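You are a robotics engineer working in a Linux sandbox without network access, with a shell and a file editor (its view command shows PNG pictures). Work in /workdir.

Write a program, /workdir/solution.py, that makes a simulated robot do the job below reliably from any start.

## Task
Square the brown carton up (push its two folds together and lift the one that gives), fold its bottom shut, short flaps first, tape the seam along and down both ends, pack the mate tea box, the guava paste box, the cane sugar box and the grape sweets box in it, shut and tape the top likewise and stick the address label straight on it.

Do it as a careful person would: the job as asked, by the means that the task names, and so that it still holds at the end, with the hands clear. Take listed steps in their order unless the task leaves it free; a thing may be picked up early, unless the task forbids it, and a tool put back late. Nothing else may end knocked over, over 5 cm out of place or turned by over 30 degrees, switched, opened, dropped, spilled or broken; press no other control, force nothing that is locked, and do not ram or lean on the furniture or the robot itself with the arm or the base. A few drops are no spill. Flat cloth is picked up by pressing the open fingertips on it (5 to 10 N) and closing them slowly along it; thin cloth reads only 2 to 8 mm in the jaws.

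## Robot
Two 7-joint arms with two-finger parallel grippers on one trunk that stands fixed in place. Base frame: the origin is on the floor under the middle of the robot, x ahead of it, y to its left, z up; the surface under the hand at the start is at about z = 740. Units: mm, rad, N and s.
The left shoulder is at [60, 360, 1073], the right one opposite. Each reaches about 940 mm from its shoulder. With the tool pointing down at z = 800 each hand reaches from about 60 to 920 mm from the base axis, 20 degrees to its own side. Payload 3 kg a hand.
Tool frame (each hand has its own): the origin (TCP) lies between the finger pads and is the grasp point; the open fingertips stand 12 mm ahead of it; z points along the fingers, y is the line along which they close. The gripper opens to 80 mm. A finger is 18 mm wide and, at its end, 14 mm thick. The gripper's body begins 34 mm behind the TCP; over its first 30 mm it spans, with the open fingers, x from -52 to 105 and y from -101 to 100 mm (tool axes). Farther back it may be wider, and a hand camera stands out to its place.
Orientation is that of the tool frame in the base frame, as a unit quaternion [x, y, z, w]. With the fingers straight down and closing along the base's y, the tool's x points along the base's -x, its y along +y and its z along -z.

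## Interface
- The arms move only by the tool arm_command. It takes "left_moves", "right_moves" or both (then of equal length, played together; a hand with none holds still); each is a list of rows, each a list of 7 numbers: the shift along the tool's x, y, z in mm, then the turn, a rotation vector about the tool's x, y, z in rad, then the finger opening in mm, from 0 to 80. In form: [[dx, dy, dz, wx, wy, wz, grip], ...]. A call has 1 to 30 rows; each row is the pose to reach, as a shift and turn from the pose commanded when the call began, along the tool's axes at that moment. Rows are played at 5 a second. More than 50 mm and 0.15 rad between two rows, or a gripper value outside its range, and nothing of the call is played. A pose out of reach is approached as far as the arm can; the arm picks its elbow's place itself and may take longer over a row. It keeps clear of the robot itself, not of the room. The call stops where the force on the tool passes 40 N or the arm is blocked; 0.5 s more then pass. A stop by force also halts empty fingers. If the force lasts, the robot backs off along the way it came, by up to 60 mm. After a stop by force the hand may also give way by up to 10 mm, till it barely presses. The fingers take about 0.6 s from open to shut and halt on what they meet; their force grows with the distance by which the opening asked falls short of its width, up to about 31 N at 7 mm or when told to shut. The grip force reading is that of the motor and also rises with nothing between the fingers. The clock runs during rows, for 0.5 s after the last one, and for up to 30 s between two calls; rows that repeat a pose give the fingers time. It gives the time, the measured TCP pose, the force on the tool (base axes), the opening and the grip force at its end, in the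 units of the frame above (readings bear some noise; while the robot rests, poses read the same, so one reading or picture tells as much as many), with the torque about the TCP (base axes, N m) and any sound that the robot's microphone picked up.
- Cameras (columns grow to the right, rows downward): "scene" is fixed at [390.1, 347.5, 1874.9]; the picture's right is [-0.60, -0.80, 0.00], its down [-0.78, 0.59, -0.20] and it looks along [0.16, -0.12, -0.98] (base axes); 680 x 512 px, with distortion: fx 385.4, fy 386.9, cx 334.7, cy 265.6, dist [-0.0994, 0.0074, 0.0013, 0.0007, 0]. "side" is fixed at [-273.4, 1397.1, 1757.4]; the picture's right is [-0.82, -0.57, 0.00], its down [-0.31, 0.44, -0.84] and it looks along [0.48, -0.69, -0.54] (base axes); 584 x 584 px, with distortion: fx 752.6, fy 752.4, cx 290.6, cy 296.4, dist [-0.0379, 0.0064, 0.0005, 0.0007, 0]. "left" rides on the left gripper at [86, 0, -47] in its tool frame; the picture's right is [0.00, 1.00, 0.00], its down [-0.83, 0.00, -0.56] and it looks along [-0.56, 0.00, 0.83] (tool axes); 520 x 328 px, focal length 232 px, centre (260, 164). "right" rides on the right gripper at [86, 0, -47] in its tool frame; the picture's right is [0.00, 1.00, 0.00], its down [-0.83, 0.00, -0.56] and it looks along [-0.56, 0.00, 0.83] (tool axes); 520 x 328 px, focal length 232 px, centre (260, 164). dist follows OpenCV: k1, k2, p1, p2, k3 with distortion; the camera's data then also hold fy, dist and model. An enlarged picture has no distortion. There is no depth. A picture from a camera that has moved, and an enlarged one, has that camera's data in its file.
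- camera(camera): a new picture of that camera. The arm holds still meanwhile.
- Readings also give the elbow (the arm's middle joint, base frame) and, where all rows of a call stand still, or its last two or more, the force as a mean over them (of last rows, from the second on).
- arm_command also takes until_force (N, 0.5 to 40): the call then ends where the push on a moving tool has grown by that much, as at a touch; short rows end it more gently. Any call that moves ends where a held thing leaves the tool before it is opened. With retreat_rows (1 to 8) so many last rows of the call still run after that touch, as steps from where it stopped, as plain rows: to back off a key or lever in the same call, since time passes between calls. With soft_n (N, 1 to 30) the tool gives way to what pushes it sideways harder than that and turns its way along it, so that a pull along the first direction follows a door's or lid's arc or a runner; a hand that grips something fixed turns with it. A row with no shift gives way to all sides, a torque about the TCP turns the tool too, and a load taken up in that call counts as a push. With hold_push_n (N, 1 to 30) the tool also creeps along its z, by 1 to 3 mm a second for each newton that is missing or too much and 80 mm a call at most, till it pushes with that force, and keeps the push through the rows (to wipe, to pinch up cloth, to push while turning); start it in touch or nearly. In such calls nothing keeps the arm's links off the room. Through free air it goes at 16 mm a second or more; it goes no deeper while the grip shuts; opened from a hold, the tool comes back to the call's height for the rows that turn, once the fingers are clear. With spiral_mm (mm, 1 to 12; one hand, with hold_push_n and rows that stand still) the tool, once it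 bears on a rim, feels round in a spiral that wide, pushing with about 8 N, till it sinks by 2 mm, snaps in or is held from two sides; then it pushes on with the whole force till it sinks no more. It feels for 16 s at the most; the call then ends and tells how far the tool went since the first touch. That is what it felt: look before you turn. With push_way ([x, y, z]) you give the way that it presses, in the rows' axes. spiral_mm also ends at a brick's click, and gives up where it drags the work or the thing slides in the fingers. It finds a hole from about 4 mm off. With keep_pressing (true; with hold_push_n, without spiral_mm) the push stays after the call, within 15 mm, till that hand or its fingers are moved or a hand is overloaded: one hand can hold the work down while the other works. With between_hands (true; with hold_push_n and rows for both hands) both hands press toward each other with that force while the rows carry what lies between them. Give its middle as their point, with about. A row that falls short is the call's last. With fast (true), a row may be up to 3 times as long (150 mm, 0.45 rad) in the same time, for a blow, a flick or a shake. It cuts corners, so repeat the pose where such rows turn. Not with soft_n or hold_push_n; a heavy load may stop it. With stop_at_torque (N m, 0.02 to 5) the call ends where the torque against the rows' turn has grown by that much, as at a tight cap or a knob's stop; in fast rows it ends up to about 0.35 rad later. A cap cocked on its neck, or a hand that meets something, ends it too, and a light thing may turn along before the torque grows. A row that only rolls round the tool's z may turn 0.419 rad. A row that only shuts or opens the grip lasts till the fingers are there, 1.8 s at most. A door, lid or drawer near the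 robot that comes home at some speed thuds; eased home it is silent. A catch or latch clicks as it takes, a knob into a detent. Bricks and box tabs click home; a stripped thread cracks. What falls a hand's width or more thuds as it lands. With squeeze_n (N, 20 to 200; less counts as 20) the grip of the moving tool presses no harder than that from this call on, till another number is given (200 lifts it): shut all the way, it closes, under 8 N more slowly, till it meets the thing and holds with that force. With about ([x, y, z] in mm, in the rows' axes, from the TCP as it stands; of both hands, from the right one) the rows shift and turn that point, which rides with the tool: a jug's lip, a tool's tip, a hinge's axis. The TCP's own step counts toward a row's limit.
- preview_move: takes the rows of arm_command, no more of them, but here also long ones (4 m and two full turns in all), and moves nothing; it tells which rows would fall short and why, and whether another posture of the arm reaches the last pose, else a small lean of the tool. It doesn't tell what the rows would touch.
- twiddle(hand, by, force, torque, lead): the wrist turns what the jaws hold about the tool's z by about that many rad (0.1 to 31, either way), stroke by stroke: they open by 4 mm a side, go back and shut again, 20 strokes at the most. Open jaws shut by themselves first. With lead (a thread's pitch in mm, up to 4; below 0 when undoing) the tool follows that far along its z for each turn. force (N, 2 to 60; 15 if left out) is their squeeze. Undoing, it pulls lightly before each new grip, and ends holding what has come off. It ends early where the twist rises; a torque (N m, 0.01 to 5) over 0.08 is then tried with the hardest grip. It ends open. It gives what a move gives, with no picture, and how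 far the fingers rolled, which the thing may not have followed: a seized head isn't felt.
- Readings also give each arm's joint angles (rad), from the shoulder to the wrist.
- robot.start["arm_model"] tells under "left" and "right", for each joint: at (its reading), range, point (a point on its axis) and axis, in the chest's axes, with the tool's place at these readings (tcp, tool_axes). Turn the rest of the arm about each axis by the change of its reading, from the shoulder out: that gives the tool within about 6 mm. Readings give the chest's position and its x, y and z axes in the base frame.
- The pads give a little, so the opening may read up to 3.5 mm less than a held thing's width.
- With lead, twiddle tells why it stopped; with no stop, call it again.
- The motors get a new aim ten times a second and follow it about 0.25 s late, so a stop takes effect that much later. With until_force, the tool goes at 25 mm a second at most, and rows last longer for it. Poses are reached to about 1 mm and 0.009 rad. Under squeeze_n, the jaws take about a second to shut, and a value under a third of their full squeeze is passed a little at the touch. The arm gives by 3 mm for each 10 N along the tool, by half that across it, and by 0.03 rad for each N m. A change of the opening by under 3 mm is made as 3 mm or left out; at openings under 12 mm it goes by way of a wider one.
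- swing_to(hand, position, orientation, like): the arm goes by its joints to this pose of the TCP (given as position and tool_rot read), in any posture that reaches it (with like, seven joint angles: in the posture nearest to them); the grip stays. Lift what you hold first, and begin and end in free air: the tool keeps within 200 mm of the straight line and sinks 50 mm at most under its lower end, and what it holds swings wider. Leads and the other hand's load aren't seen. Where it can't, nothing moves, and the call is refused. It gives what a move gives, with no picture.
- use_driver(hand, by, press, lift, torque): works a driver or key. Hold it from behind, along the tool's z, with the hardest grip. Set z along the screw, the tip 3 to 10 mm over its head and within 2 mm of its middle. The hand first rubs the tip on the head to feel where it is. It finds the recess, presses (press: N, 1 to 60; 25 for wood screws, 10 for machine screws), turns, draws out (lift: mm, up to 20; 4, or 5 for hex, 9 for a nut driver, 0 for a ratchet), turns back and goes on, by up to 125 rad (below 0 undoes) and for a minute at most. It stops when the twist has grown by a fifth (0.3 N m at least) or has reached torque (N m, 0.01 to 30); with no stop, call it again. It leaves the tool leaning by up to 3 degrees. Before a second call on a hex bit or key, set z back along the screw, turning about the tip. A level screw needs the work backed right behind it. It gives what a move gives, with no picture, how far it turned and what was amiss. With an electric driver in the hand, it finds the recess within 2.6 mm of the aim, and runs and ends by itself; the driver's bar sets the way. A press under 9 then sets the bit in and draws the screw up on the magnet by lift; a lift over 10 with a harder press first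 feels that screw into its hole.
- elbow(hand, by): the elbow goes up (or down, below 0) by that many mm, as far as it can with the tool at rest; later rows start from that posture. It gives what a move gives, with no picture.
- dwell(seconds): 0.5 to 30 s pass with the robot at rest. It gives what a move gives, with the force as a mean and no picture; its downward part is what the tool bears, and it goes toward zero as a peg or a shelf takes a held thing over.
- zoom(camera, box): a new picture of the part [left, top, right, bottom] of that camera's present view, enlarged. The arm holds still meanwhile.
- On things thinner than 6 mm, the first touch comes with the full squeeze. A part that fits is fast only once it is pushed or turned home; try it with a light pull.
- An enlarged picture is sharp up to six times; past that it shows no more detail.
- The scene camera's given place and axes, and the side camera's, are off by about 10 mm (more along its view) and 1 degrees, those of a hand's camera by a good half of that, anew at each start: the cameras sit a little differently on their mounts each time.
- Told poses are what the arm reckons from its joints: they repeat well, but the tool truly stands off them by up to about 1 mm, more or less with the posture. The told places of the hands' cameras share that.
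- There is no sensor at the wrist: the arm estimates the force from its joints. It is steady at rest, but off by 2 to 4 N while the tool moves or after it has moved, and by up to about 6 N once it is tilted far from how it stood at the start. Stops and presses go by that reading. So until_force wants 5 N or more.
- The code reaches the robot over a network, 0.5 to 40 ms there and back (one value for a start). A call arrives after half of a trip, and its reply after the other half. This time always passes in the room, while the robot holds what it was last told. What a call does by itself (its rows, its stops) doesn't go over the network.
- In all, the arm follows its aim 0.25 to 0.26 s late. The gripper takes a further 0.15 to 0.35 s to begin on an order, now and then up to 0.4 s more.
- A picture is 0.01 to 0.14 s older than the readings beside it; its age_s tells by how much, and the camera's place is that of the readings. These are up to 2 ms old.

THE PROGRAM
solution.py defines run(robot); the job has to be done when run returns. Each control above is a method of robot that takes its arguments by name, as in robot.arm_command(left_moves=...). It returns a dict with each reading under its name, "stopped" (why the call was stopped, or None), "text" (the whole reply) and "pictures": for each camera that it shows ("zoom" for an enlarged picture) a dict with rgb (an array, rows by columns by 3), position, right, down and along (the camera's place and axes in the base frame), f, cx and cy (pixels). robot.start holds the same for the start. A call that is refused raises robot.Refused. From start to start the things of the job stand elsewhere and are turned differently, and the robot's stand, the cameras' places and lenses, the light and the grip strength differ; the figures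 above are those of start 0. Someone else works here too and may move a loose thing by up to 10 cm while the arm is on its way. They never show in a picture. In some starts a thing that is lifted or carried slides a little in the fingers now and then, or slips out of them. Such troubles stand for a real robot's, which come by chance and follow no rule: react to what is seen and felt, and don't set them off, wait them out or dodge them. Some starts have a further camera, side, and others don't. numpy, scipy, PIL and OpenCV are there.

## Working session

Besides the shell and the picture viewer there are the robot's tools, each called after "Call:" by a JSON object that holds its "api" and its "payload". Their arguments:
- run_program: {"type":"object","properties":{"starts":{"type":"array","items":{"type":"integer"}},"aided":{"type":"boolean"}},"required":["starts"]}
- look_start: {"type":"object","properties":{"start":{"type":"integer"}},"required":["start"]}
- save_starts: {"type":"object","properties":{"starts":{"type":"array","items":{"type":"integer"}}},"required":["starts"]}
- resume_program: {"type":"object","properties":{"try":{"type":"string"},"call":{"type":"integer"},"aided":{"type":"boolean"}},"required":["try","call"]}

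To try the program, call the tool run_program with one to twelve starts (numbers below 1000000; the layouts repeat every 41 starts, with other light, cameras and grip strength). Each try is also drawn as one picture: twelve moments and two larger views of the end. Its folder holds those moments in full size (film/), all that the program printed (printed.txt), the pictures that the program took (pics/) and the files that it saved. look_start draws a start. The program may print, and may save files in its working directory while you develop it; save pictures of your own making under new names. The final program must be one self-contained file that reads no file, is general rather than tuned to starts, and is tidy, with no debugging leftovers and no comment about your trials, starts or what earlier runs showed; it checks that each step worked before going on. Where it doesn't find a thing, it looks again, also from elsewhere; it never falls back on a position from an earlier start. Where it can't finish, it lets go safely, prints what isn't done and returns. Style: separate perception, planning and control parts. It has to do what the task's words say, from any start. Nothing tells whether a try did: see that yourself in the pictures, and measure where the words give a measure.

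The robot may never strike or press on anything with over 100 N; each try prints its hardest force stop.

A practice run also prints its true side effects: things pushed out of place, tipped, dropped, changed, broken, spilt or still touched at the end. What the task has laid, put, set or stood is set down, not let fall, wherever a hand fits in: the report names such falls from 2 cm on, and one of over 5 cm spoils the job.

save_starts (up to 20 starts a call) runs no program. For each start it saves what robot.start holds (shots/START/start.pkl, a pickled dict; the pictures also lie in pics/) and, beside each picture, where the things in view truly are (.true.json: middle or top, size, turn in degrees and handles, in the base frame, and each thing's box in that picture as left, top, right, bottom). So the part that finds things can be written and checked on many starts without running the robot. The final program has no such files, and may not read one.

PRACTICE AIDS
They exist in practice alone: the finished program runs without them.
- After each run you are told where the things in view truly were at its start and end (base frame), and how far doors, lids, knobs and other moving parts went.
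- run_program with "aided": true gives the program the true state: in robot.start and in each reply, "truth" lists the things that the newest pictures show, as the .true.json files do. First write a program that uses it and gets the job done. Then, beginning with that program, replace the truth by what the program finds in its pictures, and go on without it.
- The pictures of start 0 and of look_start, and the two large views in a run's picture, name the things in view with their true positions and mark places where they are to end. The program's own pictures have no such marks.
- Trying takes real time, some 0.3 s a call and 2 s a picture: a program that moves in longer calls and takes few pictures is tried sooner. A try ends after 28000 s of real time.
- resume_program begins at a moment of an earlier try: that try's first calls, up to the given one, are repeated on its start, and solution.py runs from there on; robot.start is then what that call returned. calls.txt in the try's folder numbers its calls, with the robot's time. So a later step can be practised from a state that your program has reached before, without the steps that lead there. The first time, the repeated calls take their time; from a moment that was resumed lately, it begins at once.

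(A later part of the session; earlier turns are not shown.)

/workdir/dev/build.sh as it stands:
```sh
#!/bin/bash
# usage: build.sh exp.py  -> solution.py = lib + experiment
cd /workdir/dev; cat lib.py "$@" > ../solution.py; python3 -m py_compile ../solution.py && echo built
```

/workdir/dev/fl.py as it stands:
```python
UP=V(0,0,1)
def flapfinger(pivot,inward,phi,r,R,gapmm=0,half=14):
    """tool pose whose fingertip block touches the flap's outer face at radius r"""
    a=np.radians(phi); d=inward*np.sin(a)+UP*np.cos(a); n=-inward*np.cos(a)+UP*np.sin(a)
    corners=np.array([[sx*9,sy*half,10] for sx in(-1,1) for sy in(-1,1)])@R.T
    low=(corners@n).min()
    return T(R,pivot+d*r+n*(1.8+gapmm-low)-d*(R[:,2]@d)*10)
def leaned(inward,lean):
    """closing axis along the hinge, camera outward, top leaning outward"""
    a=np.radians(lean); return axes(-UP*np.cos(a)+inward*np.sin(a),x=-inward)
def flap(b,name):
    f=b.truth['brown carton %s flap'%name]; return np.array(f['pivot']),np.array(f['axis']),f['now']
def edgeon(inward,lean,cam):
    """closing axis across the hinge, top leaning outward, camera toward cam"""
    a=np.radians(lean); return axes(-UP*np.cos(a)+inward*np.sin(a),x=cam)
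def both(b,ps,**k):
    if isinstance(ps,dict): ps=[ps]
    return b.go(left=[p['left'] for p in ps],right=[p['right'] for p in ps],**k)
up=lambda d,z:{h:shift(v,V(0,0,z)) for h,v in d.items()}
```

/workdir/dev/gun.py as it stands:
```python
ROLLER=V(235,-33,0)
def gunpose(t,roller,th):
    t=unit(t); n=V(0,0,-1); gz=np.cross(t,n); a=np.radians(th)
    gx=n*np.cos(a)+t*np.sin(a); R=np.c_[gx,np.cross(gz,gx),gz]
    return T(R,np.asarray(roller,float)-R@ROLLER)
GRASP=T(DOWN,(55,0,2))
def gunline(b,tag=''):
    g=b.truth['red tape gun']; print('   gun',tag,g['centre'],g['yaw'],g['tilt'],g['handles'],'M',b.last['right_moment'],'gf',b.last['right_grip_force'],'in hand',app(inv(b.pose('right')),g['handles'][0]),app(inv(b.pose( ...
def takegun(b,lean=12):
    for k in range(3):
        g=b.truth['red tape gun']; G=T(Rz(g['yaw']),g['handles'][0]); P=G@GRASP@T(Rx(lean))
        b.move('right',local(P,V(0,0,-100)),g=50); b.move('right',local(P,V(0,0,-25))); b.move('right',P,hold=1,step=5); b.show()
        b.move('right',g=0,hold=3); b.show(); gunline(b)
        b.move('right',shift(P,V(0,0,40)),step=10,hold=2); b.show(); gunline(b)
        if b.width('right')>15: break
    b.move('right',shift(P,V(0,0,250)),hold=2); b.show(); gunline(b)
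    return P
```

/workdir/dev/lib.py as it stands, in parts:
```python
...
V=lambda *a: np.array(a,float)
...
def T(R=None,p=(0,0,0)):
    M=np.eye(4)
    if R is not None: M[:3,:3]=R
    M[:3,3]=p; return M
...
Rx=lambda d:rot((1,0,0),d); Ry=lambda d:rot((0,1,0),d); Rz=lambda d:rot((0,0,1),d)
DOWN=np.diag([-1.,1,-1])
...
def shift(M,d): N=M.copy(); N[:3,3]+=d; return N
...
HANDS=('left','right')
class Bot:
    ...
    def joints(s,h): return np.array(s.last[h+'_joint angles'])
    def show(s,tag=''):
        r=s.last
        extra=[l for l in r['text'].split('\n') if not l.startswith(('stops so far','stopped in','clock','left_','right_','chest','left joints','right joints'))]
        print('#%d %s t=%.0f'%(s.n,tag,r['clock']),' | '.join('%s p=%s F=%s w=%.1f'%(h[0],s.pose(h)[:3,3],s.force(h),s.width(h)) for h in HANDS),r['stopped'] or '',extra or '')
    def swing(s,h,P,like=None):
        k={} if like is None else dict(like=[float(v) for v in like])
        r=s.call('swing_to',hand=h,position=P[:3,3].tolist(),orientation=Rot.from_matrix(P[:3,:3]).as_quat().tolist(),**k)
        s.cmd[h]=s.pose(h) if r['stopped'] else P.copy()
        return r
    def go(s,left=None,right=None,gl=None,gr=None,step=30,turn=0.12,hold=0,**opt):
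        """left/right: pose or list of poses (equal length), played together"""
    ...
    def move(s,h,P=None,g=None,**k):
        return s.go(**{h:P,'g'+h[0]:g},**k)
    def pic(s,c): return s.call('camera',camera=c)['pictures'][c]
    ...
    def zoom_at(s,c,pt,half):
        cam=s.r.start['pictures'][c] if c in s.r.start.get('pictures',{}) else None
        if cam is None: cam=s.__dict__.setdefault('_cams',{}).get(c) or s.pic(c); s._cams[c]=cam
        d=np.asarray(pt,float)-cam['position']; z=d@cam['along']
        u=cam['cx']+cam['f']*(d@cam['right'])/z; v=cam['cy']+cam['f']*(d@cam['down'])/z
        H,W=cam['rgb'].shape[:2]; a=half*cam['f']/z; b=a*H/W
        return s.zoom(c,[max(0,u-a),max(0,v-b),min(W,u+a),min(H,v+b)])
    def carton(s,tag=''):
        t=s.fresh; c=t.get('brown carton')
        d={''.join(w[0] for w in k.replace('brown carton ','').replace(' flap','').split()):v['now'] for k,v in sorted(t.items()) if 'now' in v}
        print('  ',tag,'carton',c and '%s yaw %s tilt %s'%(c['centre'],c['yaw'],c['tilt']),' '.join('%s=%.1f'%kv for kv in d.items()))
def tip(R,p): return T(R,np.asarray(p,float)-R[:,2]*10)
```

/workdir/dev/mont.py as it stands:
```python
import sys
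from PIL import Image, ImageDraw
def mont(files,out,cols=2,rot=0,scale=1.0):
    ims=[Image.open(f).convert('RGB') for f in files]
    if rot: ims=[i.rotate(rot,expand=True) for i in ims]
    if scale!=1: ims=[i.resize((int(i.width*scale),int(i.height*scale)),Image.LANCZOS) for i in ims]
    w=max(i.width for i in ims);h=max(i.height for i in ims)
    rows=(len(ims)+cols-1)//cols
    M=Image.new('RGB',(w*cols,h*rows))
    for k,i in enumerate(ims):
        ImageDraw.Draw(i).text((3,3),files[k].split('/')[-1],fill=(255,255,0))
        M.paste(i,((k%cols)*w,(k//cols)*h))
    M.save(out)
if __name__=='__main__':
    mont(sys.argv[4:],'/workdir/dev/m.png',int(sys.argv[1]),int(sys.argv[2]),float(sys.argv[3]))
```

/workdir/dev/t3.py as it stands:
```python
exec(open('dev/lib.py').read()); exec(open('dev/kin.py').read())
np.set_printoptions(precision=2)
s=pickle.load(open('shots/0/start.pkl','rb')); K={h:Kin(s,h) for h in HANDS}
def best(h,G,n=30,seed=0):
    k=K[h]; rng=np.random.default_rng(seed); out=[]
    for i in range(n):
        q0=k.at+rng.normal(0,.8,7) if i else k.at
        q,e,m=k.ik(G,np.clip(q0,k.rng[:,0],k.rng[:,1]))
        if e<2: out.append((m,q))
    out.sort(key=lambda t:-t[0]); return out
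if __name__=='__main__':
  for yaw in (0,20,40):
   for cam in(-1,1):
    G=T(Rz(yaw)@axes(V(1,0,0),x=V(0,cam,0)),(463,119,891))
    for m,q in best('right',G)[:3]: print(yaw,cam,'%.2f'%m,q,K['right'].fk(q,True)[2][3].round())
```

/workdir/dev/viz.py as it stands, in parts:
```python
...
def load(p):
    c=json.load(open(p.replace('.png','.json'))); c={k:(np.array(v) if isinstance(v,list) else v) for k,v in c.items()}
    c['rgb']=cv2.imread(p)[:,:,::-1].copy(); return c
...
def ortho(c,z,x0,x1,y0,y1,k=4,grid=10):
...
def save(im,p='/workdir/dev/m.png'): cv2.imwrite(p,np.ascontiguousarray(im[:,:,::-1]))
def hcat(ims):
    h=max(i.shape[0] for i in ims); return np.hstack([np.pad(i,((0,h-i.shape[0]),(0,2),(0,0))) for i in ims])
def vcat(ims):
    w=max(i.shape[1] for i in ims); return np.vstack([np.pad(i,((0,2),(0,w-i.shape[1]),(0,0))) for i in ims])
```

```bash
cd /workdir; cat dev/t2.py; python3 dev/t2.py; python3 - <<'E'
import json
t=json.load(open('shots/0/pics/000_scene.true.json'))
print(json.dumps(t)[:3000])
E
```

```text
import json,glob,numpy as np,pickle
np.set_printoptions(precision=0,suppress=True,linewidth=200)
for s in range(41):
    t={}
    for f in glob.glob(f'shots/{s}/pics/*.true.json'):
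        for o in json.load(open(f))['things']: t[o['name']]=o
    g=t.get('red tape gun'); l=t.get('address label'); c=t['brown carton']
    line='%2d c %4.0f %4.0f %4.0f'%(s,*c['centre'][:2],c['yaw'])
    if g: line+=' | gun h %4.0f %4.0f %3.0f'%(*g['handles'][0][:2],g['yaw'])
    if l: line+=' | lab %4.0f %4.0f %4.0f'%(*l['centre'][:2],l['yaw'])
    if g and l:
        a=np.radians(g['yaw']); R=np.array([[np.cos(a),np.sin(a)],[-np.sin(a),np.cos(a)]])
        d=R@(np.array(l['centre'][:2])-g['handles'][0][:2]); line+=' in gun %4.0f %4.0f %3.0f'%(*d,l['yaw']+90-g['yaw'])
    line+=' | '+' '.join('%3.0f,%3.0f'%tuple(t[k]['centre'][:2]) if k in t else '   -   ' for k in('mate tea box','guava paste box','cane sugar box','grape sweets box'))
    oth=[k for k in t if not k.startswith('brown') and 'box' not in k and k not in('red tape gun','address label')]
    line+=' '+' '.join('%s %.0f,%.0f'%(k[-6:],*t[k]['centre'][:2]) for k in oth)
    print(line)
s=pickle.load(open('shots/0/start.pkl','rb'))
for h in('left','right'):
    print(h,[ (j['range']) for j in s['arm_model'][h]['joints']] if 'joints' in s['arm_model'][h] else s['arm_model'][h])
 0 c  575  155  -90 | gun h  522 -243   5 | lab  565 -370  -90 in gun   32 -130  -5 | 506,385 439,528 619,355 719,391 l ball 557,554
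 1 c  675  155  -90 | gun h  622 -243   5 | lab  665 -370  -90 in gun   32 -130  -5 | 690,358 553,328 814,371 752,499 l ball 657,554 n dish 660,560
 2 c  546   50  -70 | gun h  585 -403  14 | lab  655 -551 -111 in gun   32 -161 -35 | 521,257 468,381 662,257 792,287 l ball 609,420
 3 c  623  124  -91 | lab  677 -383 -114 | 657,341 612,459 794,331 805,454 l ball 618,560 n dish 624,563
 4 c  626  170  -87 | lab  509 -388 -101 | 495,360 566,451 639,339 743,408 l ball 592,541 n dish 597,546
 5 c  675   55  -90 | lab  665 -470  -90 | 595,250 595,350 718,318 764,437 l ball 657,454 n dish 660,460
 6 c  681  109  -80 | gun h  638 -267   2 | lab  610 -445  -93 in gun  -34 -177  -5 | 640,297 625,382 903,257 775,323 feeder 636,-446 l ball 631,518
 7 c  630  -12  -97 | gun h  511 -380   6 | lab  679 -529 -102 in gun  152 -166 -18 | 542,169 536,276 726,164 679,282 l ball 507,415 n dish 511,421
 8 c  712   32 -121 | gun h  598 -342  -1 | lab  632 -485  -84 in gun   36 -142   7 | 703,255 570,312 865,261 896,387 l ball 688,374 n dish 691,380
 9 c  575  105  -90 | lab  565 -420  -90 | 468,261 450,471 708,291 644,445 l ball 557,504 n dish 560,510
10 c  572   29  -82 | lab  609 -553  -66 | 632,242 509,293 764,200 814,341 l ball 562,406 n dish 563,412
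11 c  575  123  -64 | gun h  580 -234  -4 | lab  541 -403 -128 in gun  -27 -171 -34 | 499,345 463,457 643,339 656,474 l ball 611,579
12 c  606  114  -90 | gun h  572 -224  -8 | lab  523 -398 -109 in gun  -24 -179 -11 | 629,448 499,338 654,320 770,392 l ball 479,519 n dish 483,524 feeder 547,-407
13 c  534   14  -69 | gun h  571 -353   8 | lab  658 -493 -118 in gun   67 -151 -36 | 472,246 484,345 695,238 594,227 feeder 680,-505 l ball 491,480 n dish 492,486
14 c  675  155  -90 | gun h  622 -244   5 | lab  665 -370  -90 in gun   32 -129  -5 | 597,326 595,450 730,350 772,460 l ball 657,554 n dish 660,560
15 c  575   55  -90 | gun h  522 -343   5 | lab  565 -470  -90 in gun   32 -130  -5 | 453,259 458,420 689,222 649,392 l ball 557,454
16 c  648   44  -86 | gun h  618 -350  18 | lab  563 -521  -64 in gun -105 -146   8 | 509,296 609,353 662,242 801,319 l ball 568,467 n dish 567,473
17 c  583  137  -69 | gun h  605 -231  -3 | lab  547 -380 -103 in gun  -50 -152 -10 | 472,337 569,474 706,370 587,372 l ball 498,577 n dish 501,583
18 c  575    5  -90 | lab  565 -520  -90 | 464,188 495,300 615,183 725,310 
19 c  661   43  -72 | gun h  639 -325  14 | lab  504 -484  -90 in gun -169 -122 -14 | 535,243 512,332 747,223 706,342 l ball 642,430 n dish 647,434
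20 c  534  173  -91 | lab  644 -389  -93 | 519,335 554,451 662,365 672,490 l ball 503,596 n dish 508,600
21 c  632   59 -119 | lab  530 -500  -78 | 480,236 456,372 646,265 739,371 l ball 590,405 n dish 593,411
22 c  597   -3  -90 | gun h  539 -375  14 | lab  601 -542 -112 in gun   20 -177 -36 | 624,194 456,304 719,182 575,313 l ball 469,416 n dish 474,420
23 c  620   89  -65 | gun h  569 -280   2 | lab  658 -459 -125 in gun   83 -182 -37 | 622,297 737,494 785,269 764,387 l ball 611,530 n dish 617,533
24 c  619  142  -99 | gun h  522 -243   5 | lab  565 -370  -90 in gun   32 -130  -5 | 457,338 495,450 722,307 687,489 l ball 557,554 n dish 560,560
25 c  549   59  -97 | gun h  558 -328  18 | lab  629 -498  -69 in gun   15 -184   3 | 519,248 500,370 661,282 676,390 l ball 541,499 n dish 546,503
26 c  672  179  -87 | lab  770 -413  -73 | 607,358 649,453 758,339 854,493 l ball 722,569 n dish 726,574
27 c  586  108   13 | gun h  602 -169  23 | lab  604 -333  -86 in gun  -62 -152 -19 | 512,327 551,512 634,339 777,540 l ball 564,638 n dish 565,644
28 c  572  -12  -85 | gun h  572 -358   6 | lab  595 -565 -100 in gun    1 -208 -16 | 570,199 552,308 733,213 864,249 l ball 692,376 n dish 696,381
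29 c  668   25  -89 | lab  577 -478  -95 | 591,247 543,362 723,267 808,394 l ball 697,446
30 c  575  155  -90 | gun h  522 -243   5 | lab  565 -370  -90 in gun   32 -130  -5 | 457,531 527,352 633,335 729,348 l ball 557,554 n dish 560,560
31 c  683  110  -93 | gun h  731 -262   6 | lab  685 -471  -78 in gun  -68 -203   6 | 605,299 648,408 795,307 876,426 
32 c  649  178  -90 | lab  687 -409  -74 | 561,360 606,466 721,358 842,407 l ball 592,569 n dish 593,575
33 c  575  155  -90 | gun h  522 -243   5 | lab  565 -370  -90 in gun   32 -130  -5 | 473,334 541,461 615,345 710,448 l ball 557,554 n dish 560,560
34 c  657   38 -100 | gun h  641 -316  -8 | lab  583 -508  -82 in gun  -31 -198  16 | 578,234 590,367 710,301 847,400 l ball 586,493 feeder 609,-505 n dish 589,498
35 c  602   33  -64 | gun h  565 -325   7 | lab  708 -497 -111 in gun  121 -188 -28 | 524,244 556,349 663,317 766,371 l ball 594,455
36 c  646  163  -75 | gun h  602 -204  13 | lab  503 -375  -93 in gun -135 -144 -16 | 473,315 456,436 592,363 806,332 l ball 643,571 n dish 648,575
37 c  743   55  -94 | gun h  581 -322  16 | lab  725 -505  -99 in gun   88 -216 -25 | 527,261 581,362 725,231 716,384 l ball 588,440 n dish 591,446
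38 c  611  165   14 | gun h  600 -214  15 | lab  544 -389  -82 in gun  -99 -155  -7 | 515,379 514,534 683,388 723,560 l ball 612,535 n dish 616,540
39 c  733   35  -94 | gun h  617 -347   0 | lab  735 -493  -97 in gun  118 -146  -7 | 595,216 633,339 760,280 836,390 l ball 697,462 n dish 703,465
40 c  725  105  -90 | gun h  691 -244   5 | lab  644 -431 -100 in gun  -63 -182 -15 | 672,318 687,415 795,282 825,442 l ball 709,538 n dish 712,544
left {'at': [-0.05952, -0.36059, 0.04136, 2.5494, 0.01745, 0.95452, -0.03054], 'range': [[-2.86234, 2.86234], [-1.72788, 1.72788], [-2.86234, 2.86234], [0.10472, 3.03687], [-2.86234, 2.86234], [-0.57596, 3.12414], [-3.64774, 2.07694]], 'point': [[60.0, 360.0, 0.0], [60.0, 360.0, 0.0], [-51.3, 353.4, 295.7], [25.9, 354.6, 324.8], [386.5, 364.4, 169.4], [386.5, 364.4, 169.4], [474.2, 367.1, 62.2]], 'axis': [[0.0, 0.0, -1.0], [-0.0595, 0.9982, 0.0], [0.3523, 0.021, -0.9357], [-0.0209, 0.9997, 0.0146], [-0.8145, -0.0255, 0.5796], [-0.031, 0.9995, 0.0004], [0.002, -0.0003, 1.0]], 'slides': [False, False, False, False, False, False, False], 'tcp': [474.0, 367.2, -37.8], 'tool_axes': [[-1.0, -0.0004, 0.002], [-0.0004, 1.0, 0.0003], [-0.002, 0.0003, -1.0]]}
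right {'at': [0.44314, 0.49375, 0.08081, 1.54915, -0.04276, 1.10008, 0.53337], 'range': [[-2.86234, 2.86234], [-1.72788, 1.72788], [-2.86234, 2.86234], [0.10472, 3.03687], [-2.86234, 2.86234], [-0.57596, 3.12414], [-3.64774, 2.07694]], 'point': [[60.0, -360.0, 0.0], [60.0, -360.0, 0.0], [195.3, -295.8, 278.3], [257.8, -258.7, 239.3], [586.5, -68.6, 138.7], [586.5, -68.6, 138.7], [662.2, -23.8, 31.8]], 'axis': [[0.0, 0.0, 1.0], [-0.4288, 0.9034, 0.0], [0.4281, 0.2032, 0.8806], [-0.4916, 0.87, 0.0383], [0.7674, 0.4536, -0.4532], [-0.5088, 0.8609, 0.0002], [0.0001, 0.0003, -1.0]], 'slides': [False, False, False, False, False, False, False], 'tcp': [662.3, -23.7, -68.2], 'tool_axes': [[-1.0, -0.0003, -0.0001], [-0.0003, 1.0, 0.0003], [0.0001, 0.0003, -1.0]]}
{"time_s": 0.0, "things": [{"name": "brown carton", "centre": [575.0, 155.0, 742.0], "size": [220.0, 121.0, 4.0], "yaw": -90.0, "tilt": 0, "foot_top_z": [740.0, 743.0]}, {"name": "mate tea box", "centre": [506.0, 385.0, 759.0], "size": [100.0, 56.0, 38.0], "yaw": -136.0, "tilt": 0, "foot_top_z": [740.0, 778.0]}, {"name": "brown carton inside", "top": [520.0, 155.0, 818.0], "size": [208.0, 138.0], "yaw": -90.0}, {"name": "guava paste box", "centre": [439.0, 528.0, 757.0], "size": [95.0, 54.0, 34.0], "yaw": 87.0, "tilt": 0, "foot_top_z": [740.0, 774.0], "box": [249, 348, 288, 384]}, {"name": "cane sugar box", "centre": [619.0, 355.0, 755.0], "size": [90.0, 52.0, 30.0], "yaw": -63.0, "tilt": 0, "foot_top_z": [740.0, 770.0], "box": [268, 262, 297, 285]}, {"name": "grape sweets box", "centre": [719.0, 391.0, 756.0], "size": [95.0, 50.0, 32.0], "yaw": 103.0, "tilt": 0, "foot_top_z": [740.0, 772.0], "box": [235, 242, 270, 278]}, {"name": "address label", "centre": [565.0, -370.0, 815.0], "size": [76.0, 114.0, 0.0], "yaw": -90.0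, "tilt": 0, "foot_top_z": [814.0, 816.0], "box": [463, 131, 502, 158]}, {"name": "brown carton back top flap", "centre": [674.0, 5.0, 751.0], "handles": [[704.0, 5.0, 751.0]], "moves": "turns", "axis": [0.0, 1.0, 0.0], "pivot": [636.0, 5.0, 751.0], "now": 0.0, "shut_open": [90.0, 0.0], "box": [330, 171, 399, 228]}, {"name": "brown carton back wall", "centre": [575.0, 5.0, 751.0], "moves": "turns", "axis": [-1.0, 0.0, 0.0], "pivot": [575.0, -105.0, 749.0], "now": 178.0, "shut_open": [90.0, 0.0], "box": [343, 188, 424, 261]}, {"name": "red tape gun", "centre": [614.0, -218.0, 769.0], "size": [307.0, 125.0, 58.0], "yaw": 5.0, "tilt": 0, "foot_top_z": [740.0, 798.0], "handles": [[522.0, -243.0, 769.0]], "box": [448, 186, 475, 207]}, {"name": "brown carton back bottom flap", "centre": [476.0, 5.0, 751.0], "handles": [[446.0, -31.0, 751.0]], "moves": "turns", "axis": [0.0, -1.0, 0.0], "pivot": [514.0, 5.0, 751.0], "now": 0.0, "shut_open": [90.0, 0.0], "box": [369, 219, 439, 280]}, {"name": "brown carton front top flap", "centre": [674.0, 155.0, 742.0], "handles": [[704.0, 155.0, 742.0]], "moves": "turns", "axis": [0.0, -1.0, 0.0], "pivot": [636.0, 155.0, 742.0], "now": 0.0, "shut_open": [90.0, 0.0], "box": [290, 211, 344, 239]}, {"name": "brown carton left top flap", "centre": [670.0, 190.0, 748.0], "handles": [[700.0, 190.0, 748.0]], "moves": "turns", "axis": [0.0, 1.0, -0.03], "pivot": [632.0, 190.0, 748.0], "now": 0.0, "shut_open": [90.0, 0.0], "box": [291, 212, 344, 259]}, {"name": "brown carton left bottom flap", "centre": [480.0, 190.0, 748.0], "handles": [[450.0, 166.0, 749.0]], "moves": "turns", "axis": [0.0, -1.0, 0.03], "pivot": [518.0, 190.0, 748.0], "now": 0.0, "shut_open": [90.0, 0.0], "box": [335, 261, 382, 300]}, {"name": "table football ball", "centre": [557.0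, 554.0, 763.0], "size": [33.0, 33.0, 34.0], "yaw": -176.0, "tilt": 45, "foot_top_z": [734.0, 792.0], "box": [232, 332, 244, 345]}, {"name": "brown carton left wal
```

```bash
cd /workdir; cat > dev/t5.py <<'E'
import sys; sys.path.insert(0,'dev')
from viz import *
ids=[int(a) for a in sys.argv[1:]]
rows=[];r=[]
for s in ids:
    c=load(f'shots/{s}/pics/000_scene.png'); im=ortho(c,740,200,1100,-800,800,k=.26,grid=100)
    cv2.putText(im,str(s),(20,30),0,.7,(255,255,255),2); r.append(im)
    if len(r)==4: rows.append(hcat(r)); r=[]
if r: rows.append(hcat(r))
save(vcat(rows))
E
python3 dev/t5.py 1 2 8 11 13 20 21 23 26 27 31 35 37 38 39 40
```

```text
(no output)
```

View /workdir/dev/m.png

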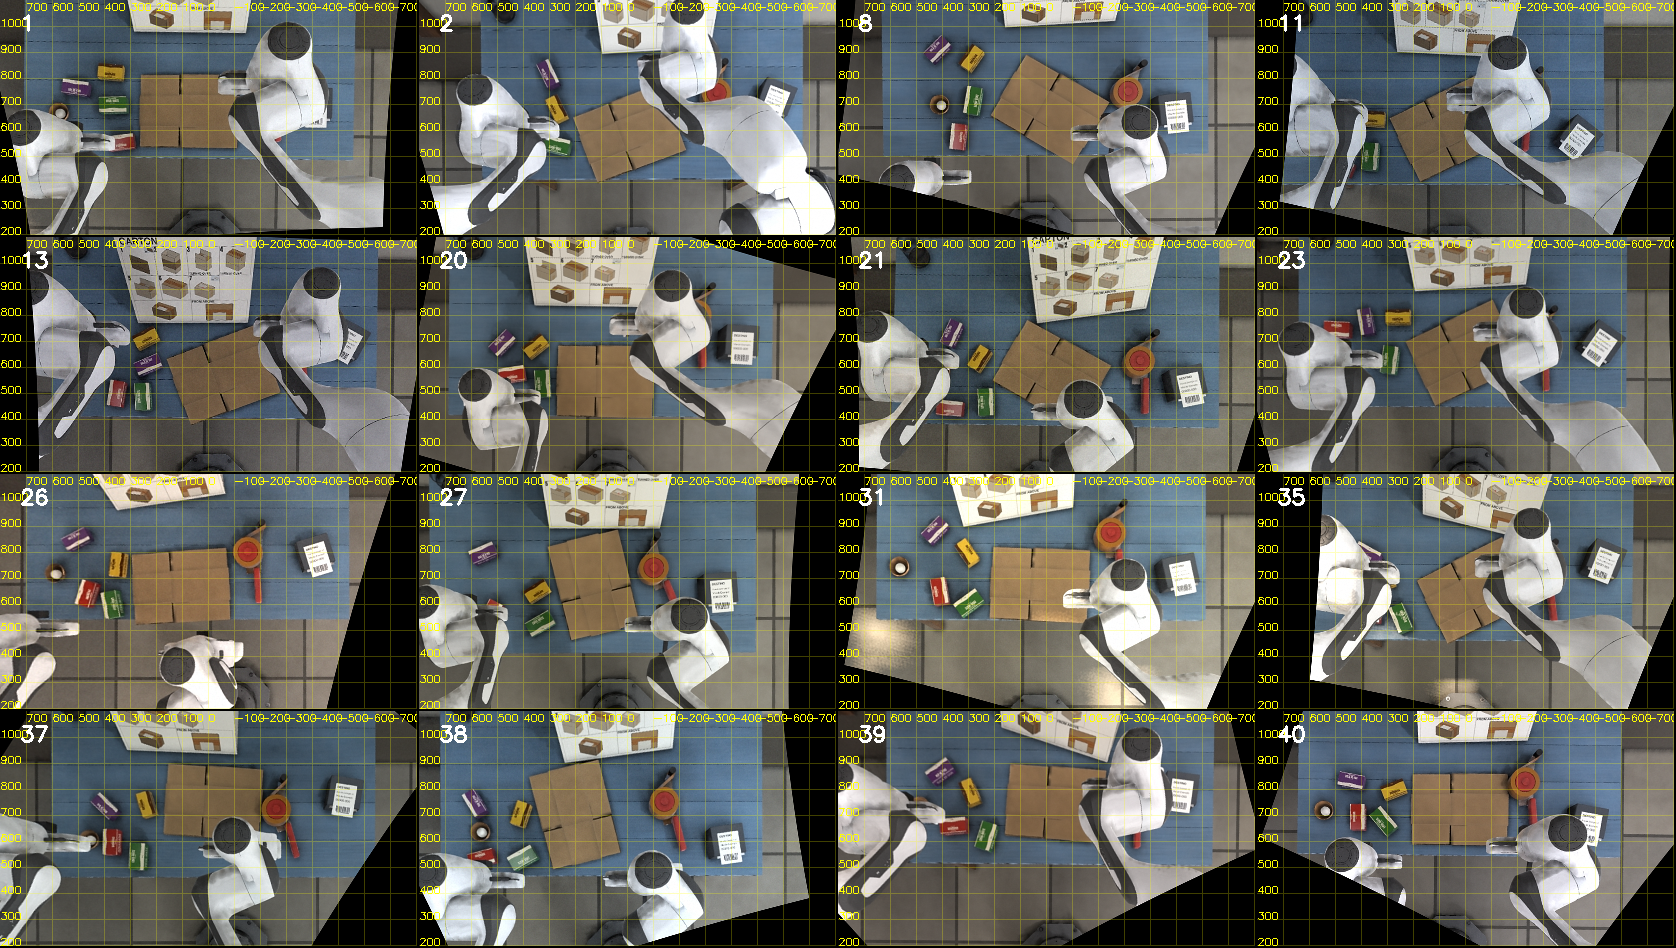

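```bash
cd /workdir; tail -3 runs/024_start0/calls.txt; cut -c1-230 runs/024_start0/printed.txt | tail -6
cat > dev/t4.py <<'E'
exec(open('dev/t3.py').read().split("if __name__")[0]); exec(open('dev/fl.py').read())
for X,Y in((596,55),(650,100),(650,0),(520,-60),(520,100)):
  print(X,Y)
  for h in HANDS:
    for nm,G in (('far',T(leaned(V(-1,0,0),0),(X+88,Y,1000))),('farend',T(leaned(V(-1,0,0),10),(X+42,Y,950))),('near',T(leaned(V(1,0,0),45),(X-95,Y,995)))):
        o=best(h,G,10); print('  ',h,nm,[('%.2f'%m,q.round(1).tolist()) for m,q in o[:1]])
E
python3 dev/t4.py
```

```text
113 169.0 s arm_command
114 184.6 s dwell
115 184.6 s zoom
#23 150 t=165 l p=[593.6 139.8 926.8] F=[-0.1  7.9  2.8] w=0.0 | r p=[596.6 -34.9 927.3] F=[ 0.3 -8.2  4.3] w=0.0  
    carton [522.0, 55.0, 876.0] yaw -88.0 tilt 90 bb=-0.2 bw=93.1 fb=0.3 lb=148.6 lt=0.0 lw=86.9 rb=155.5 rt=-0.0 rw=86.9
#25 back 85 t=168 l p=[593.4 129.8 956.4] F=[-1.  -0.2 -1.2] w=0.0 | r p=[595.2 -23.1 956.2] F=[ 1.5  0.  -2.1] w=0.0  
    carton [519.0, 55.0, 876.0] yaw -89.0 tilt 90 bb=-0.2 bw=92.6 fb=0.3 lb=86.3 lt=0.0 lw=87.4 rb=88.9 rt=-0.0 rw=87.4
    carton [519.0, 55.0, 876.0] yaw -89.0 tilt 90 bb=-0.2 bw=92.6 fb=0.3 lb=86.3 lt=0.0 lw=87.4 rb=88.9 rt=-0.0 rw=87.4
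    carton [519.0, 55.0, 876.0] yaw -89.0 tilt 90 bb=-0.2 bw=92.6 fb=0.3 lb=86.3 lt=0.0 lw=87.4 rb=88.9 rt=-0.0 rw=87.4
596 55
   left far [('0.79', [0.9, 0.6, -0.5, 1.5, 0.3, 1.1, -2.9])]
   left farend [('0.73', [0.9, 0.6, -0.6, 1.6, 0.4, 1.2, -2.9])]
   left near [('0.58', [-0.8, -1.0, 1.7, 2.5, 1.4, 0.3, -0.1])]
   right far [('0.98', [0.8, 0.7, -0.3, 1.2, 0.2, 1.2, -2.6])]
   right farend [('0.97', [0.8, 0.7, -0.3, 1.3, 0.3, 1.3, -2.7])]
   right near [('0.71', [-0.9, -0.7, 1.8, 2.3, 0.3, 0.2, 0.8])]
650 100
   left far [('0.70', [0.7, 0.7, -0.5, 1.3, 0.3, 1.2, -2.9])]
   left farend [('0.67', [0.8, 0.7, -0.5, 1.4, 0.4, 1.3, -3.0])]
   left near [('0.65', [-1.0, -1.0, 1.7, 2.4, 1.6, 0.3, -0.4])]
   right far []
   right farend []
   right near [('0.83', [1.8, 0.6, -1.1, 2.1, -0.3, 0.3, 1.2])]
650 0
   left far [('0.85', [0.7, 0.9, -0.5, 1.0, 0.4, 1.3, -2.8])]
   left farend [('0.81', [0.8, 0.9, -0.5, 1.1, 0.5, 1.4, -2.8])]
   left near [('0.71', [-1.1, -0.8, 1.8, 2.3, 0.8, 0.1, 0.3])]
   right far [('0.89', [0.7, 0.8, -0.3, 1.0, 0.2, 1.3, -2.7])]
   right farend [('0.88', [0.7, 0.8, -0.3, 1.1, 0.3, 1.4, -2.8])]
   right near [('0.65', [2.0, 0.7, -1.3, 2.3, 0.4, 0.1, 0.6])]
520 -60
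   left far [('1.02', [1.0, 0.5, -0.4, 1.5, 0.3, 1.1, -2.6])]
   left farend [('0.93', [1.1, 0.6, -0.6, 1.6, 0.4, 1.2, -2.7])]
   left near [('0.64', [-0.6, -1.0, 1.7, 2.4, 0.9, 0.4, 0.5])]
   right far [('1.16', [-0.1, 0.4, 0.6, 1.9, -0.2, 1.0, -2.5])]
   right farend [('1.11', [-0.1, 0.4, 0.7, 1.9, -0.2, 1.1, -2.5])]
   right near [('0.33', [-0.3, -0.5, 1.0, 2.7, -0.9, 0.1, 1.7])]
520 100
   left far [('0.80', [1.0, 0.3, -0.6, 1.9, 0.2, 1.0, -2.8])]
   left farend [('0.73', [1.1, 0.4, -0.7, 2.0, 0.3, 1.1, -2.9])]
   left near [('0.31', [-0.5, -1.0, 1.5, 2.7, 1.4, 0.3, -0.1])]
   right far [('1.12', [0.9, 0.6, -0.2, 1.4, 0.2, 1.2, -2.5])]
   right farend [('1.08', [0.9, 0.6, -0.2, 1.5, 0.3, 1.2, -2.6])]
   right near [('0.71', [-0.7, -0.9, 1.7, 2.3, 0.4, 0.3, 0.8])]
```

```bash
cd /workdir; cat > dev/e1.py <<'E'
def run(robot):
    b=Bot(robot); b.pic('side'); b.pic('scene'); b.carton(); b.show()
    X,Y,TOP=596,55,939
    near=V(X-75,Y,937); far=V(X+75,Y,937); E=V(1,0,0)
    def P(phi,r,g=0,lf=0):
        return dict(left=flapfinger(far,-E,phi,r,leaned(-E,lf),g,34),right=flapfinger(near,E,phi,r,leaned(E,45),g,34))
    p=P(0,55,12)
    b.go(left=shift(b.cmd['left'],V(0,0,max(0,1100-b.cmd['left'][2,3]))),right=shift(b.cmd['right'],V(0,0,max(0,1100-b.cmd['right'][2,3]))))
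    b.go(left=T(Rz(-90)@DOWN,(X+40,Y+150,1100)),right=shift(p['right'],V(-20,-100,100)),gl=40,gr=40); b.show()
    both(b,up(p,80)); b.show(); print(b.joints('left'),b.joints('right'))
    both(b,p,step=15); b.show(); b.pic('side')
    for phi,r,lf in((10,55,0),(30,52,0),(50,48,3),(70,42,6),(88,38,8)):
        both(b,P(phi,r,0,lf),step=7,hold=1); b.show(phi); b.carton()
    b.pic('side')
    both(b,[P(60,42,4,6),P(30,52,8,0)],step=15); b.carton()
    b.go(left=shift(b.cmd['left'],V(0,0,70)),right=shift(b.cmd['right'],V(-30,0,70))); b.carton()
    RL=Rx(-25)@Rz(-90)@DOWN
    b.go(left=tip(RL,(X,Y+60,1050)),right=T(DOWN,(560,-240,1050)),gl=50); b.show()
    b.move('left',tip(RL,(X,Y+60,995))); b.move('left',tip(RL,(X,Y+60,TOP+4)),step=8,hold=1); b.show(); b.carton()
    b.move('left',tip(RL,(X,Y+60,TOP-3)),step=3,hold=2); b.show(); b.carton()
    b.pic('right'); takegun(b); b.pic('side')
    t=V(0,1,0)
    H=lambda y,z,th: gunpose(t,(X,y,z),th)@GRASP
    b.move('right',shift(b.cmd['right'],V(30,0,100)))
    b.swing('right',H(Y-200,960,20),like=[0.4,-0.05,0.1,2.5,-2.6,1.0,0.0]); b.show(); gunline(b); print(b.joints('right'))
    b.move('right',H(Y-150,885,20),hold=1); b.show(); gunline(b); b.pic('side'); b.pic('scene')
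E
dev/build.sh fl.py gun.py e1.py
```

```text
built
```

Call:
{"api": "resume_program", "payload": {"try": "runs/024_start0", "call": 115, "aided": true}}

```text
start 0: the program ran to its end; ended at 231 s after 32 calls; force stops 0; side effects: parcel back bottom is still touched; parcel front bottom is still touched; parcel gun is still touched; picture: runs/028_start0/film.png
truly, at the start (base frame, mm): brown carton middle [575.0, 155.0, 742.0], turned -90.0 degrees; mate tea box middle [506.0, 385.0, 759.0], turned -136.0 degrees; brown carton inside top [520.0, 155.0, 818.0], turned -90.0 degrees; guava paste box middle [439.0, 528.0, 757.0], turned 87.0 degrees; cane sugar box middle [619.0, 355.0, 755.0], turned -63.0 degrees; grape sweets box middle [719.0, 391.0, 756.0], turned 103.0 degrees; address label middle [565.0, -370.0, 815.0], turned -90.0 degrees; brown carton back top flap middle [674.0, 5.0, 751.0], turned to 0.0 degrees (shut 90.0, open 0.0); brown carton back wall middle [575.0, 5.0, 751.0], turned to 178.0 degrees (shut 90.0, open 0.0); red tape gun middle [614.0, -218.0, 769.0], turned 5.0 degrees; brown carton back bottom flap middle [476.0, 5.0, 751.0], turned to 0.0 degrees (shut 90.0, open 0.0); brown carton front top flap middle [674.0, 155.0, 742.0], turned to 0.0 degrees (shut 90.0, open 0.0); brown carton left top flap middle [670.0, 190.0, 748.0], turned to 0.0 degrees (shut 90.0, open 0.0); brown carton left bottom flap middle [480.0, 190.0, 748.0], turned to 0.0 degrees (shut 90.0, open 0.0); table football ball middle [557.0, 554.0, 763.0], turned -176.0 degrees; brown carton left wall middle [575.0, 190.0, 748.0], turned to 2.0 degrees (shut 90.0, open 0.0)
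truly, at the end (base frame, mm): brown carton middle [546.0, 58.0, 876.0], turned -90.0 degrees; mate tea box middle [505.0, 386.0, 759.0], turned -136.0 degrees; brown carton inside top [624.0, 58.0, 929.0], turned -90.0 degrees; guava paste box middle [439.0, 528.0, 757.0], turned 87.0 degrees; cane sugar box middle [619.0, 355.0, 755.0], turned -63.0 degrees; grape sweets box middle [719.0, 391.0, 756.0], turned 103.0 degrees; address label middle [565.0, -370.0, 815.0], turned -90.0 degrees; brown carton left bottom flap middle [623.0, 130.0, 932.0], turned to 89.4 degrees (shut 90.0, open 0.0); brown carton front bottom flap middle [585.0, 58.0, 943.0], turned to 80.5 degrees (shut 90.0, open 0.0); red tape gun middle [595.0, -191.0, 1000.0], turned 89.0 degrees; brown carton back bottom flap middle [663.0, 55.0, 937.0], turned to 86.0 degrees (shut 90.0, open 0.0); brown carton left wall middle [622.0, 168.0, 875.0], turned to 88.9 degrees (shut 90.0, open 0.0); brown carton right bottom flap middle [624.0, -17.0, 932.0], turned to 89.5 degrees (shut 90.0, open 0.0); brown carton back wall middle [699.0, 55.0, 873.0], turned to 91.1 degrees (shut 90.0, open 0.0); brown carton left top flap middle [620.0, 168.0, 780.0], turned to 0.0 degrees (shut 90.0, open 0.0); brown carton right wall middle [623.0, -55.0, 875.0], turned to 88.9 degrees (shut 90.0, open 0.0)
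truly, parts that move: brown carton back top flap turns from 90 (shut) to 0 (open) degrees: 0 at the start, 0 to 1.9 on the way, 1.6 at the end; brown carton back wall turns from 90 (shut) to 0 (open) degrees: 178 at the start, 91.1 to 178 on the way, 91.1 at the end; brown carton back bottom flap turns from 90 (shut) to 0 (open) degrees: 0 at the start, -0.2 to 86 on the way, 86 at the end; brown carton front top flap turns from 90 (shut) to 0 (open) degrees: 0 at the start, -0.3 to 2.1 on the way, -0.3 at the end; brown carton left top flap turns from 90 (shut) to 0 (open) degrees: 0 at the start, 0 to 0 on the way, 0 at the end; brown carton left bottom flap turns from 90 (shut) to 0 (open) degrees: 0 at the start, 0 to 89.5 on the way, 89.4 at the end; brown carton left wall turns from 90 (shut) to 0 (open) degrees: 2 at the start, 2 to 88.9 on the way, 88.9 at the end; brown carton right bottom flap turns from 90 (shut) to 0 (open) degrees: 88.9 at the start, 86.2 to 89.5 on the way, 89.5 at the end
p=[633.6  54.8 954.9] F=[-5.5  1.2  8.6] w=40.0 | r p=[554.1  54.4 956.9] F=[ 6.  -0.3  6.5] w=40.0  
    carton [521.0, 58.0, 876.0] yaw -90.0 tilt 90 bb=84.0 bt=1.7 bw=91.1 fb=85.1 ft=1.3 lb=89.5 lw=88.9 rb=89.4 rw=88.9
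    carton [521.0, 58.0, 876.0] yaw -90.0 tilt 90 bb=41.8 bt=1.6 bw=91.2 fb=42.2 ft=1.3 lb=87.4 lw=88.8 rb=87.3 rw=88.8
    carton [521.0, 58.0, 876.0] yaw -90.0 tilt 90 bb=41.8 bt=1.6 bw=91.2 fb=42.2 ft=1.3 lb=87.4 lw=88.8 rb=87.3 rw=88.8
#16  t=208 l p=[ 596.5  119.3 1058.9] F=[ 1.5  0.  -1.3] w=50.1 | r p=[ 559.8 -240.3 1049.9] F=[ 0.9 -0.3  0.8] w=40.0  
#18  t=210 l p=[596.2 119.  957.9] F=[-3.3  0.1 11.5] w=48.6 | r p=[ 559.5 -240.2 1050.1] F=[ 0.7 -1.3 -1.8] w=40.0  
    carton [545.0, 58.0, 876.0] yaw -90.0 tilt 91 bb=84.3 bw=91.1 fb=76.7 ft=0.1 lb=89.2 lt=0.0 lw=88.9 rb=89.4 rw=88.9
#19  t=212 l p=[597.1 119.2 956.1] F=[-2.7 -1.2 23.5] w=48.2 | r p=[ 559.3 -240.2 1050.2] F=[ 0.7 -1.4 -1.8] w=40.0  
    carton [545.0, 58.0, 876.0] yaw -90.0 tilt 91 bb=85.7 bw=91.1 fb=79.5 ft=-0.3 lb=89.3 lt=0.0 lw=88.9 rb=89.5 rw=88.9
#23  t=217 l p=[597.3 119.2 955.7] F=[-2.1 -1.2 21.8] w=48.1 | r p=[ 576.7 -239.3  771.4] F=[ 0.6 -0.3 -1.7] w=50.1  
#24  t=219 l p=[597.2 119.2 955.7] F=[-2.1 -1.2 21.3] w=48.1 | r p=[ 577.4 -237.7  774.8] F=[-0.8  0.8  8.3] w=23.3  
   gun  [614.0, -218.0, 771.0] 5.0 6 [[523.0, -243.0, 773.0]] M [0.64, 0.43, 0.07] gf 31.0 in hand [54.7 -0.1  1.9] [-38.2  16.8   0.5]
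#25  t=220 l p=[597.4 119.2 955.7] F=[-2.1 -1.  21.4] w=48.1 | r p=[ 576.2 -238.8  810.8] F=[ 0.8 -0.8 -5.4] w=22.0  
   gun  [613.0, -219.0, 806.0] 5.0 12 [[522.0, -244.0, 810.0]] M [0.16, 0.22, -0.06] gf 30.5 in hand [54.4 -0.2  1.2] [-38.4  17.1   1. ]
#26  t=224 l p=[597.4 119.3 955.6] F=[-1.7 -1.2 21.4] w=48.2 | r p=[ 577.1 -238.7 1021.3] F=[ 1.7  0.1 -6.1] w=22.0  
   gun  [614.0, -219.0, 1016.0] 5.0 12 [[523.0, -244.0, 1020.0]] M [-0.05, 0.22, 0.12] gf 30.9 in hand [54.4 -0.3  1.4] [-38.5  17.2   1.7]
#29  t=230 l p=[597.5 119.3 955.6] F=[-2.1 -0.9 21.7] w=48.2 | r p=[ 594.5 -237.2 1117.5] F=[ 0.3 -0.5 -4.2] w=22.0  
   gun  [596.0, -241.0, 1075.0] 89.0 90 [[595.0, -256.0, 1169.0]] M [0.28, 0.16, 0.28] gf 31.2 in hand [54.8  0.   0.5] [-38.6  18.1   1.5]
[ 0.3 -0.2 -0.   2.6 -2.7  0.8  0. ]
#30  t=231 l p=[597.4 119.3 955.6] F=[-1.6 -1.3 20.8] w=48.2 | r p=[ 593.9 -187.3 1042.5] F=[-0.7  0.6 -6.3] w=22.0  
   gun  [595.0, -191.0, 1000.0] 89.0 90 [[595.0, -206.0, 1094.0]] M [0.3, -0.12, -0.06] gf 31.1 in hand [54.8 -0.   1.1] [-38.7  18.    1.1]
```

```bash
cd /workdir; ls runs/028_start0/pics | grep png | tail -8; tail -34 runs/028_start0/calls.txt | tr '\n' ';'; python3 dev/mont.py 3 0 1 $(ls runs/028_start0/pics/*side.png | tail -3)
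```

```text
149_side.png
150_scene.png
155_side.png
162_side.png
170_right.png
178_side.png
183_side.png
184_scene.png
114 184.6 s dwell;115 184.6 s zoom;116 184.6 s camera;117 184.6 s camera;118 185.6 s arm_command;119 188.6 s arm_command;120 192.1 s arm_command;121 193.9 s arm_command;122 193.9 s camera;123 195.5 s arm_command;124 197.0 s arm_command;125 198.3 s arm_command;126 199.6 s arm_command;127 201.1 s arm_command;128 201.1 s camera;129 202.6 s arm_command;130 203.9 s arm_command;131 207.5 s arm_command;132 208.4 s arm_command;133 210.5 s arm_command;134 212.0 s arm_command;135 212.1 s camera;136 214.1 s arm_command;137 215.3 s arm_command;138 217.0 s arm_command;139 218.7 s arm_command;140 220.4 s arm_command;141 223.5 s arm_command;142 223.5 s camera;143 224.9 s arm_command;144 229.5 s swing_to;145 231.0 s arm_command;146 231.1 s camera;147 231.1 s camera;
```

View /workdir/dev/m.png

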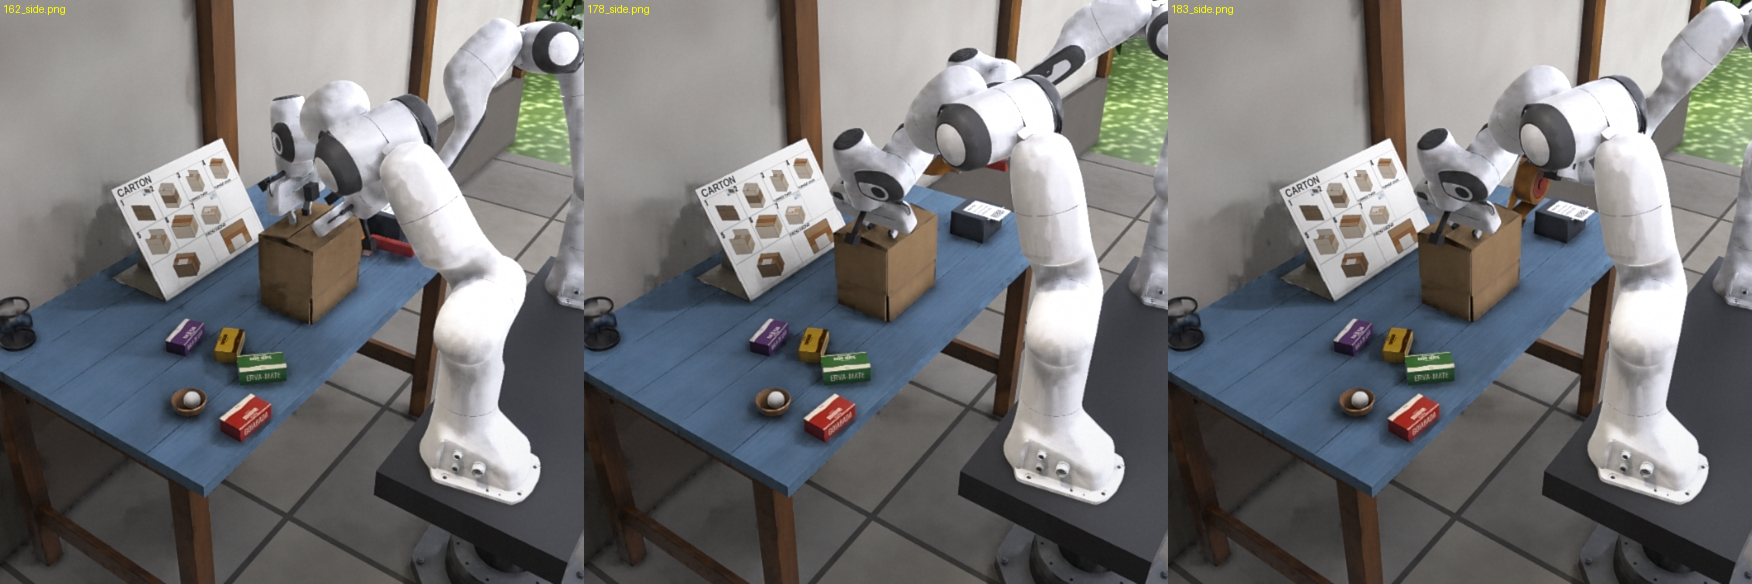

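```bash
cd /workdir; cat > dev/e1.py <<'E'
def run(robot):
    b=Bot(robot); b.pic('side'); b.carton(); b.show()
    X,Y,TOP=598,57,939
    RL=Rx(-25)@Rz(-90)@DOWN
    b.go(left=tip(RL,(X,Y+60,1050)),right=T(DOWN,(560,-240,1050)),gl=72); b.show(); b.carton()
    b.move('left',tip(RL,(X,Y+60,1005))); b.carton(); b.move('left',tip(RL,(X,Y+60,TOP+8)),step=8,hold=1); b.show(); b.carton()
    b.move('left',tip(RL,(X,Y+60,TOP)),step=3,hold=2); b.show(); b.carton()
    b.pic('right'); takegun(b)
    t=V(0,1,0)
    H=lambda y,z,th: gunpose(t,(X,y,z),th)@GRASP
    b.move('right',shift(b.cmd['right'],V(30,0,100)))
    b.swing('right',H(Y-200,960,20),like=[0.4,-0.05,0.1,2.5,-2.6,1.0,0.0]); b.show(); gunline(b); print(b.joints('right'))
    b.move('right',H(Y-150,885,20),hold=1); b.show(); gunline(b); b.pic('scene')
    W=Y-113.6
    for d in (14,10,6,2):
        b.move('right',H(W-d,885,20),step=3,hold=2); b.show(d); b.carton()
    gunline(b)
    for z in (900,915,930):
        b.move('right',H(W-4,z,20),step=5,hold=1); b.show(z); b.carton()
    b.zoom_at('scene',(X,Y-100,930),150)
    for a in (30,60,90):
        b.move('right',H(W-6*np.cos(np.radians(a)),TOP-2+6*np.sin(np.radians(a)),20),step=4,hold=1); b.show(a); b.carton()
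    for y in (20,40,60):
        b.move('right',H(W+y,TOP+6,20),step=7,hold=1); b.show(y); b.carton()
    b.zoom_at('scene',(X,Y-100,930),150); gunline(b); b.pic('left')
E
dev/build.sh fl.py gun.py e1.py
```

```text
built
```

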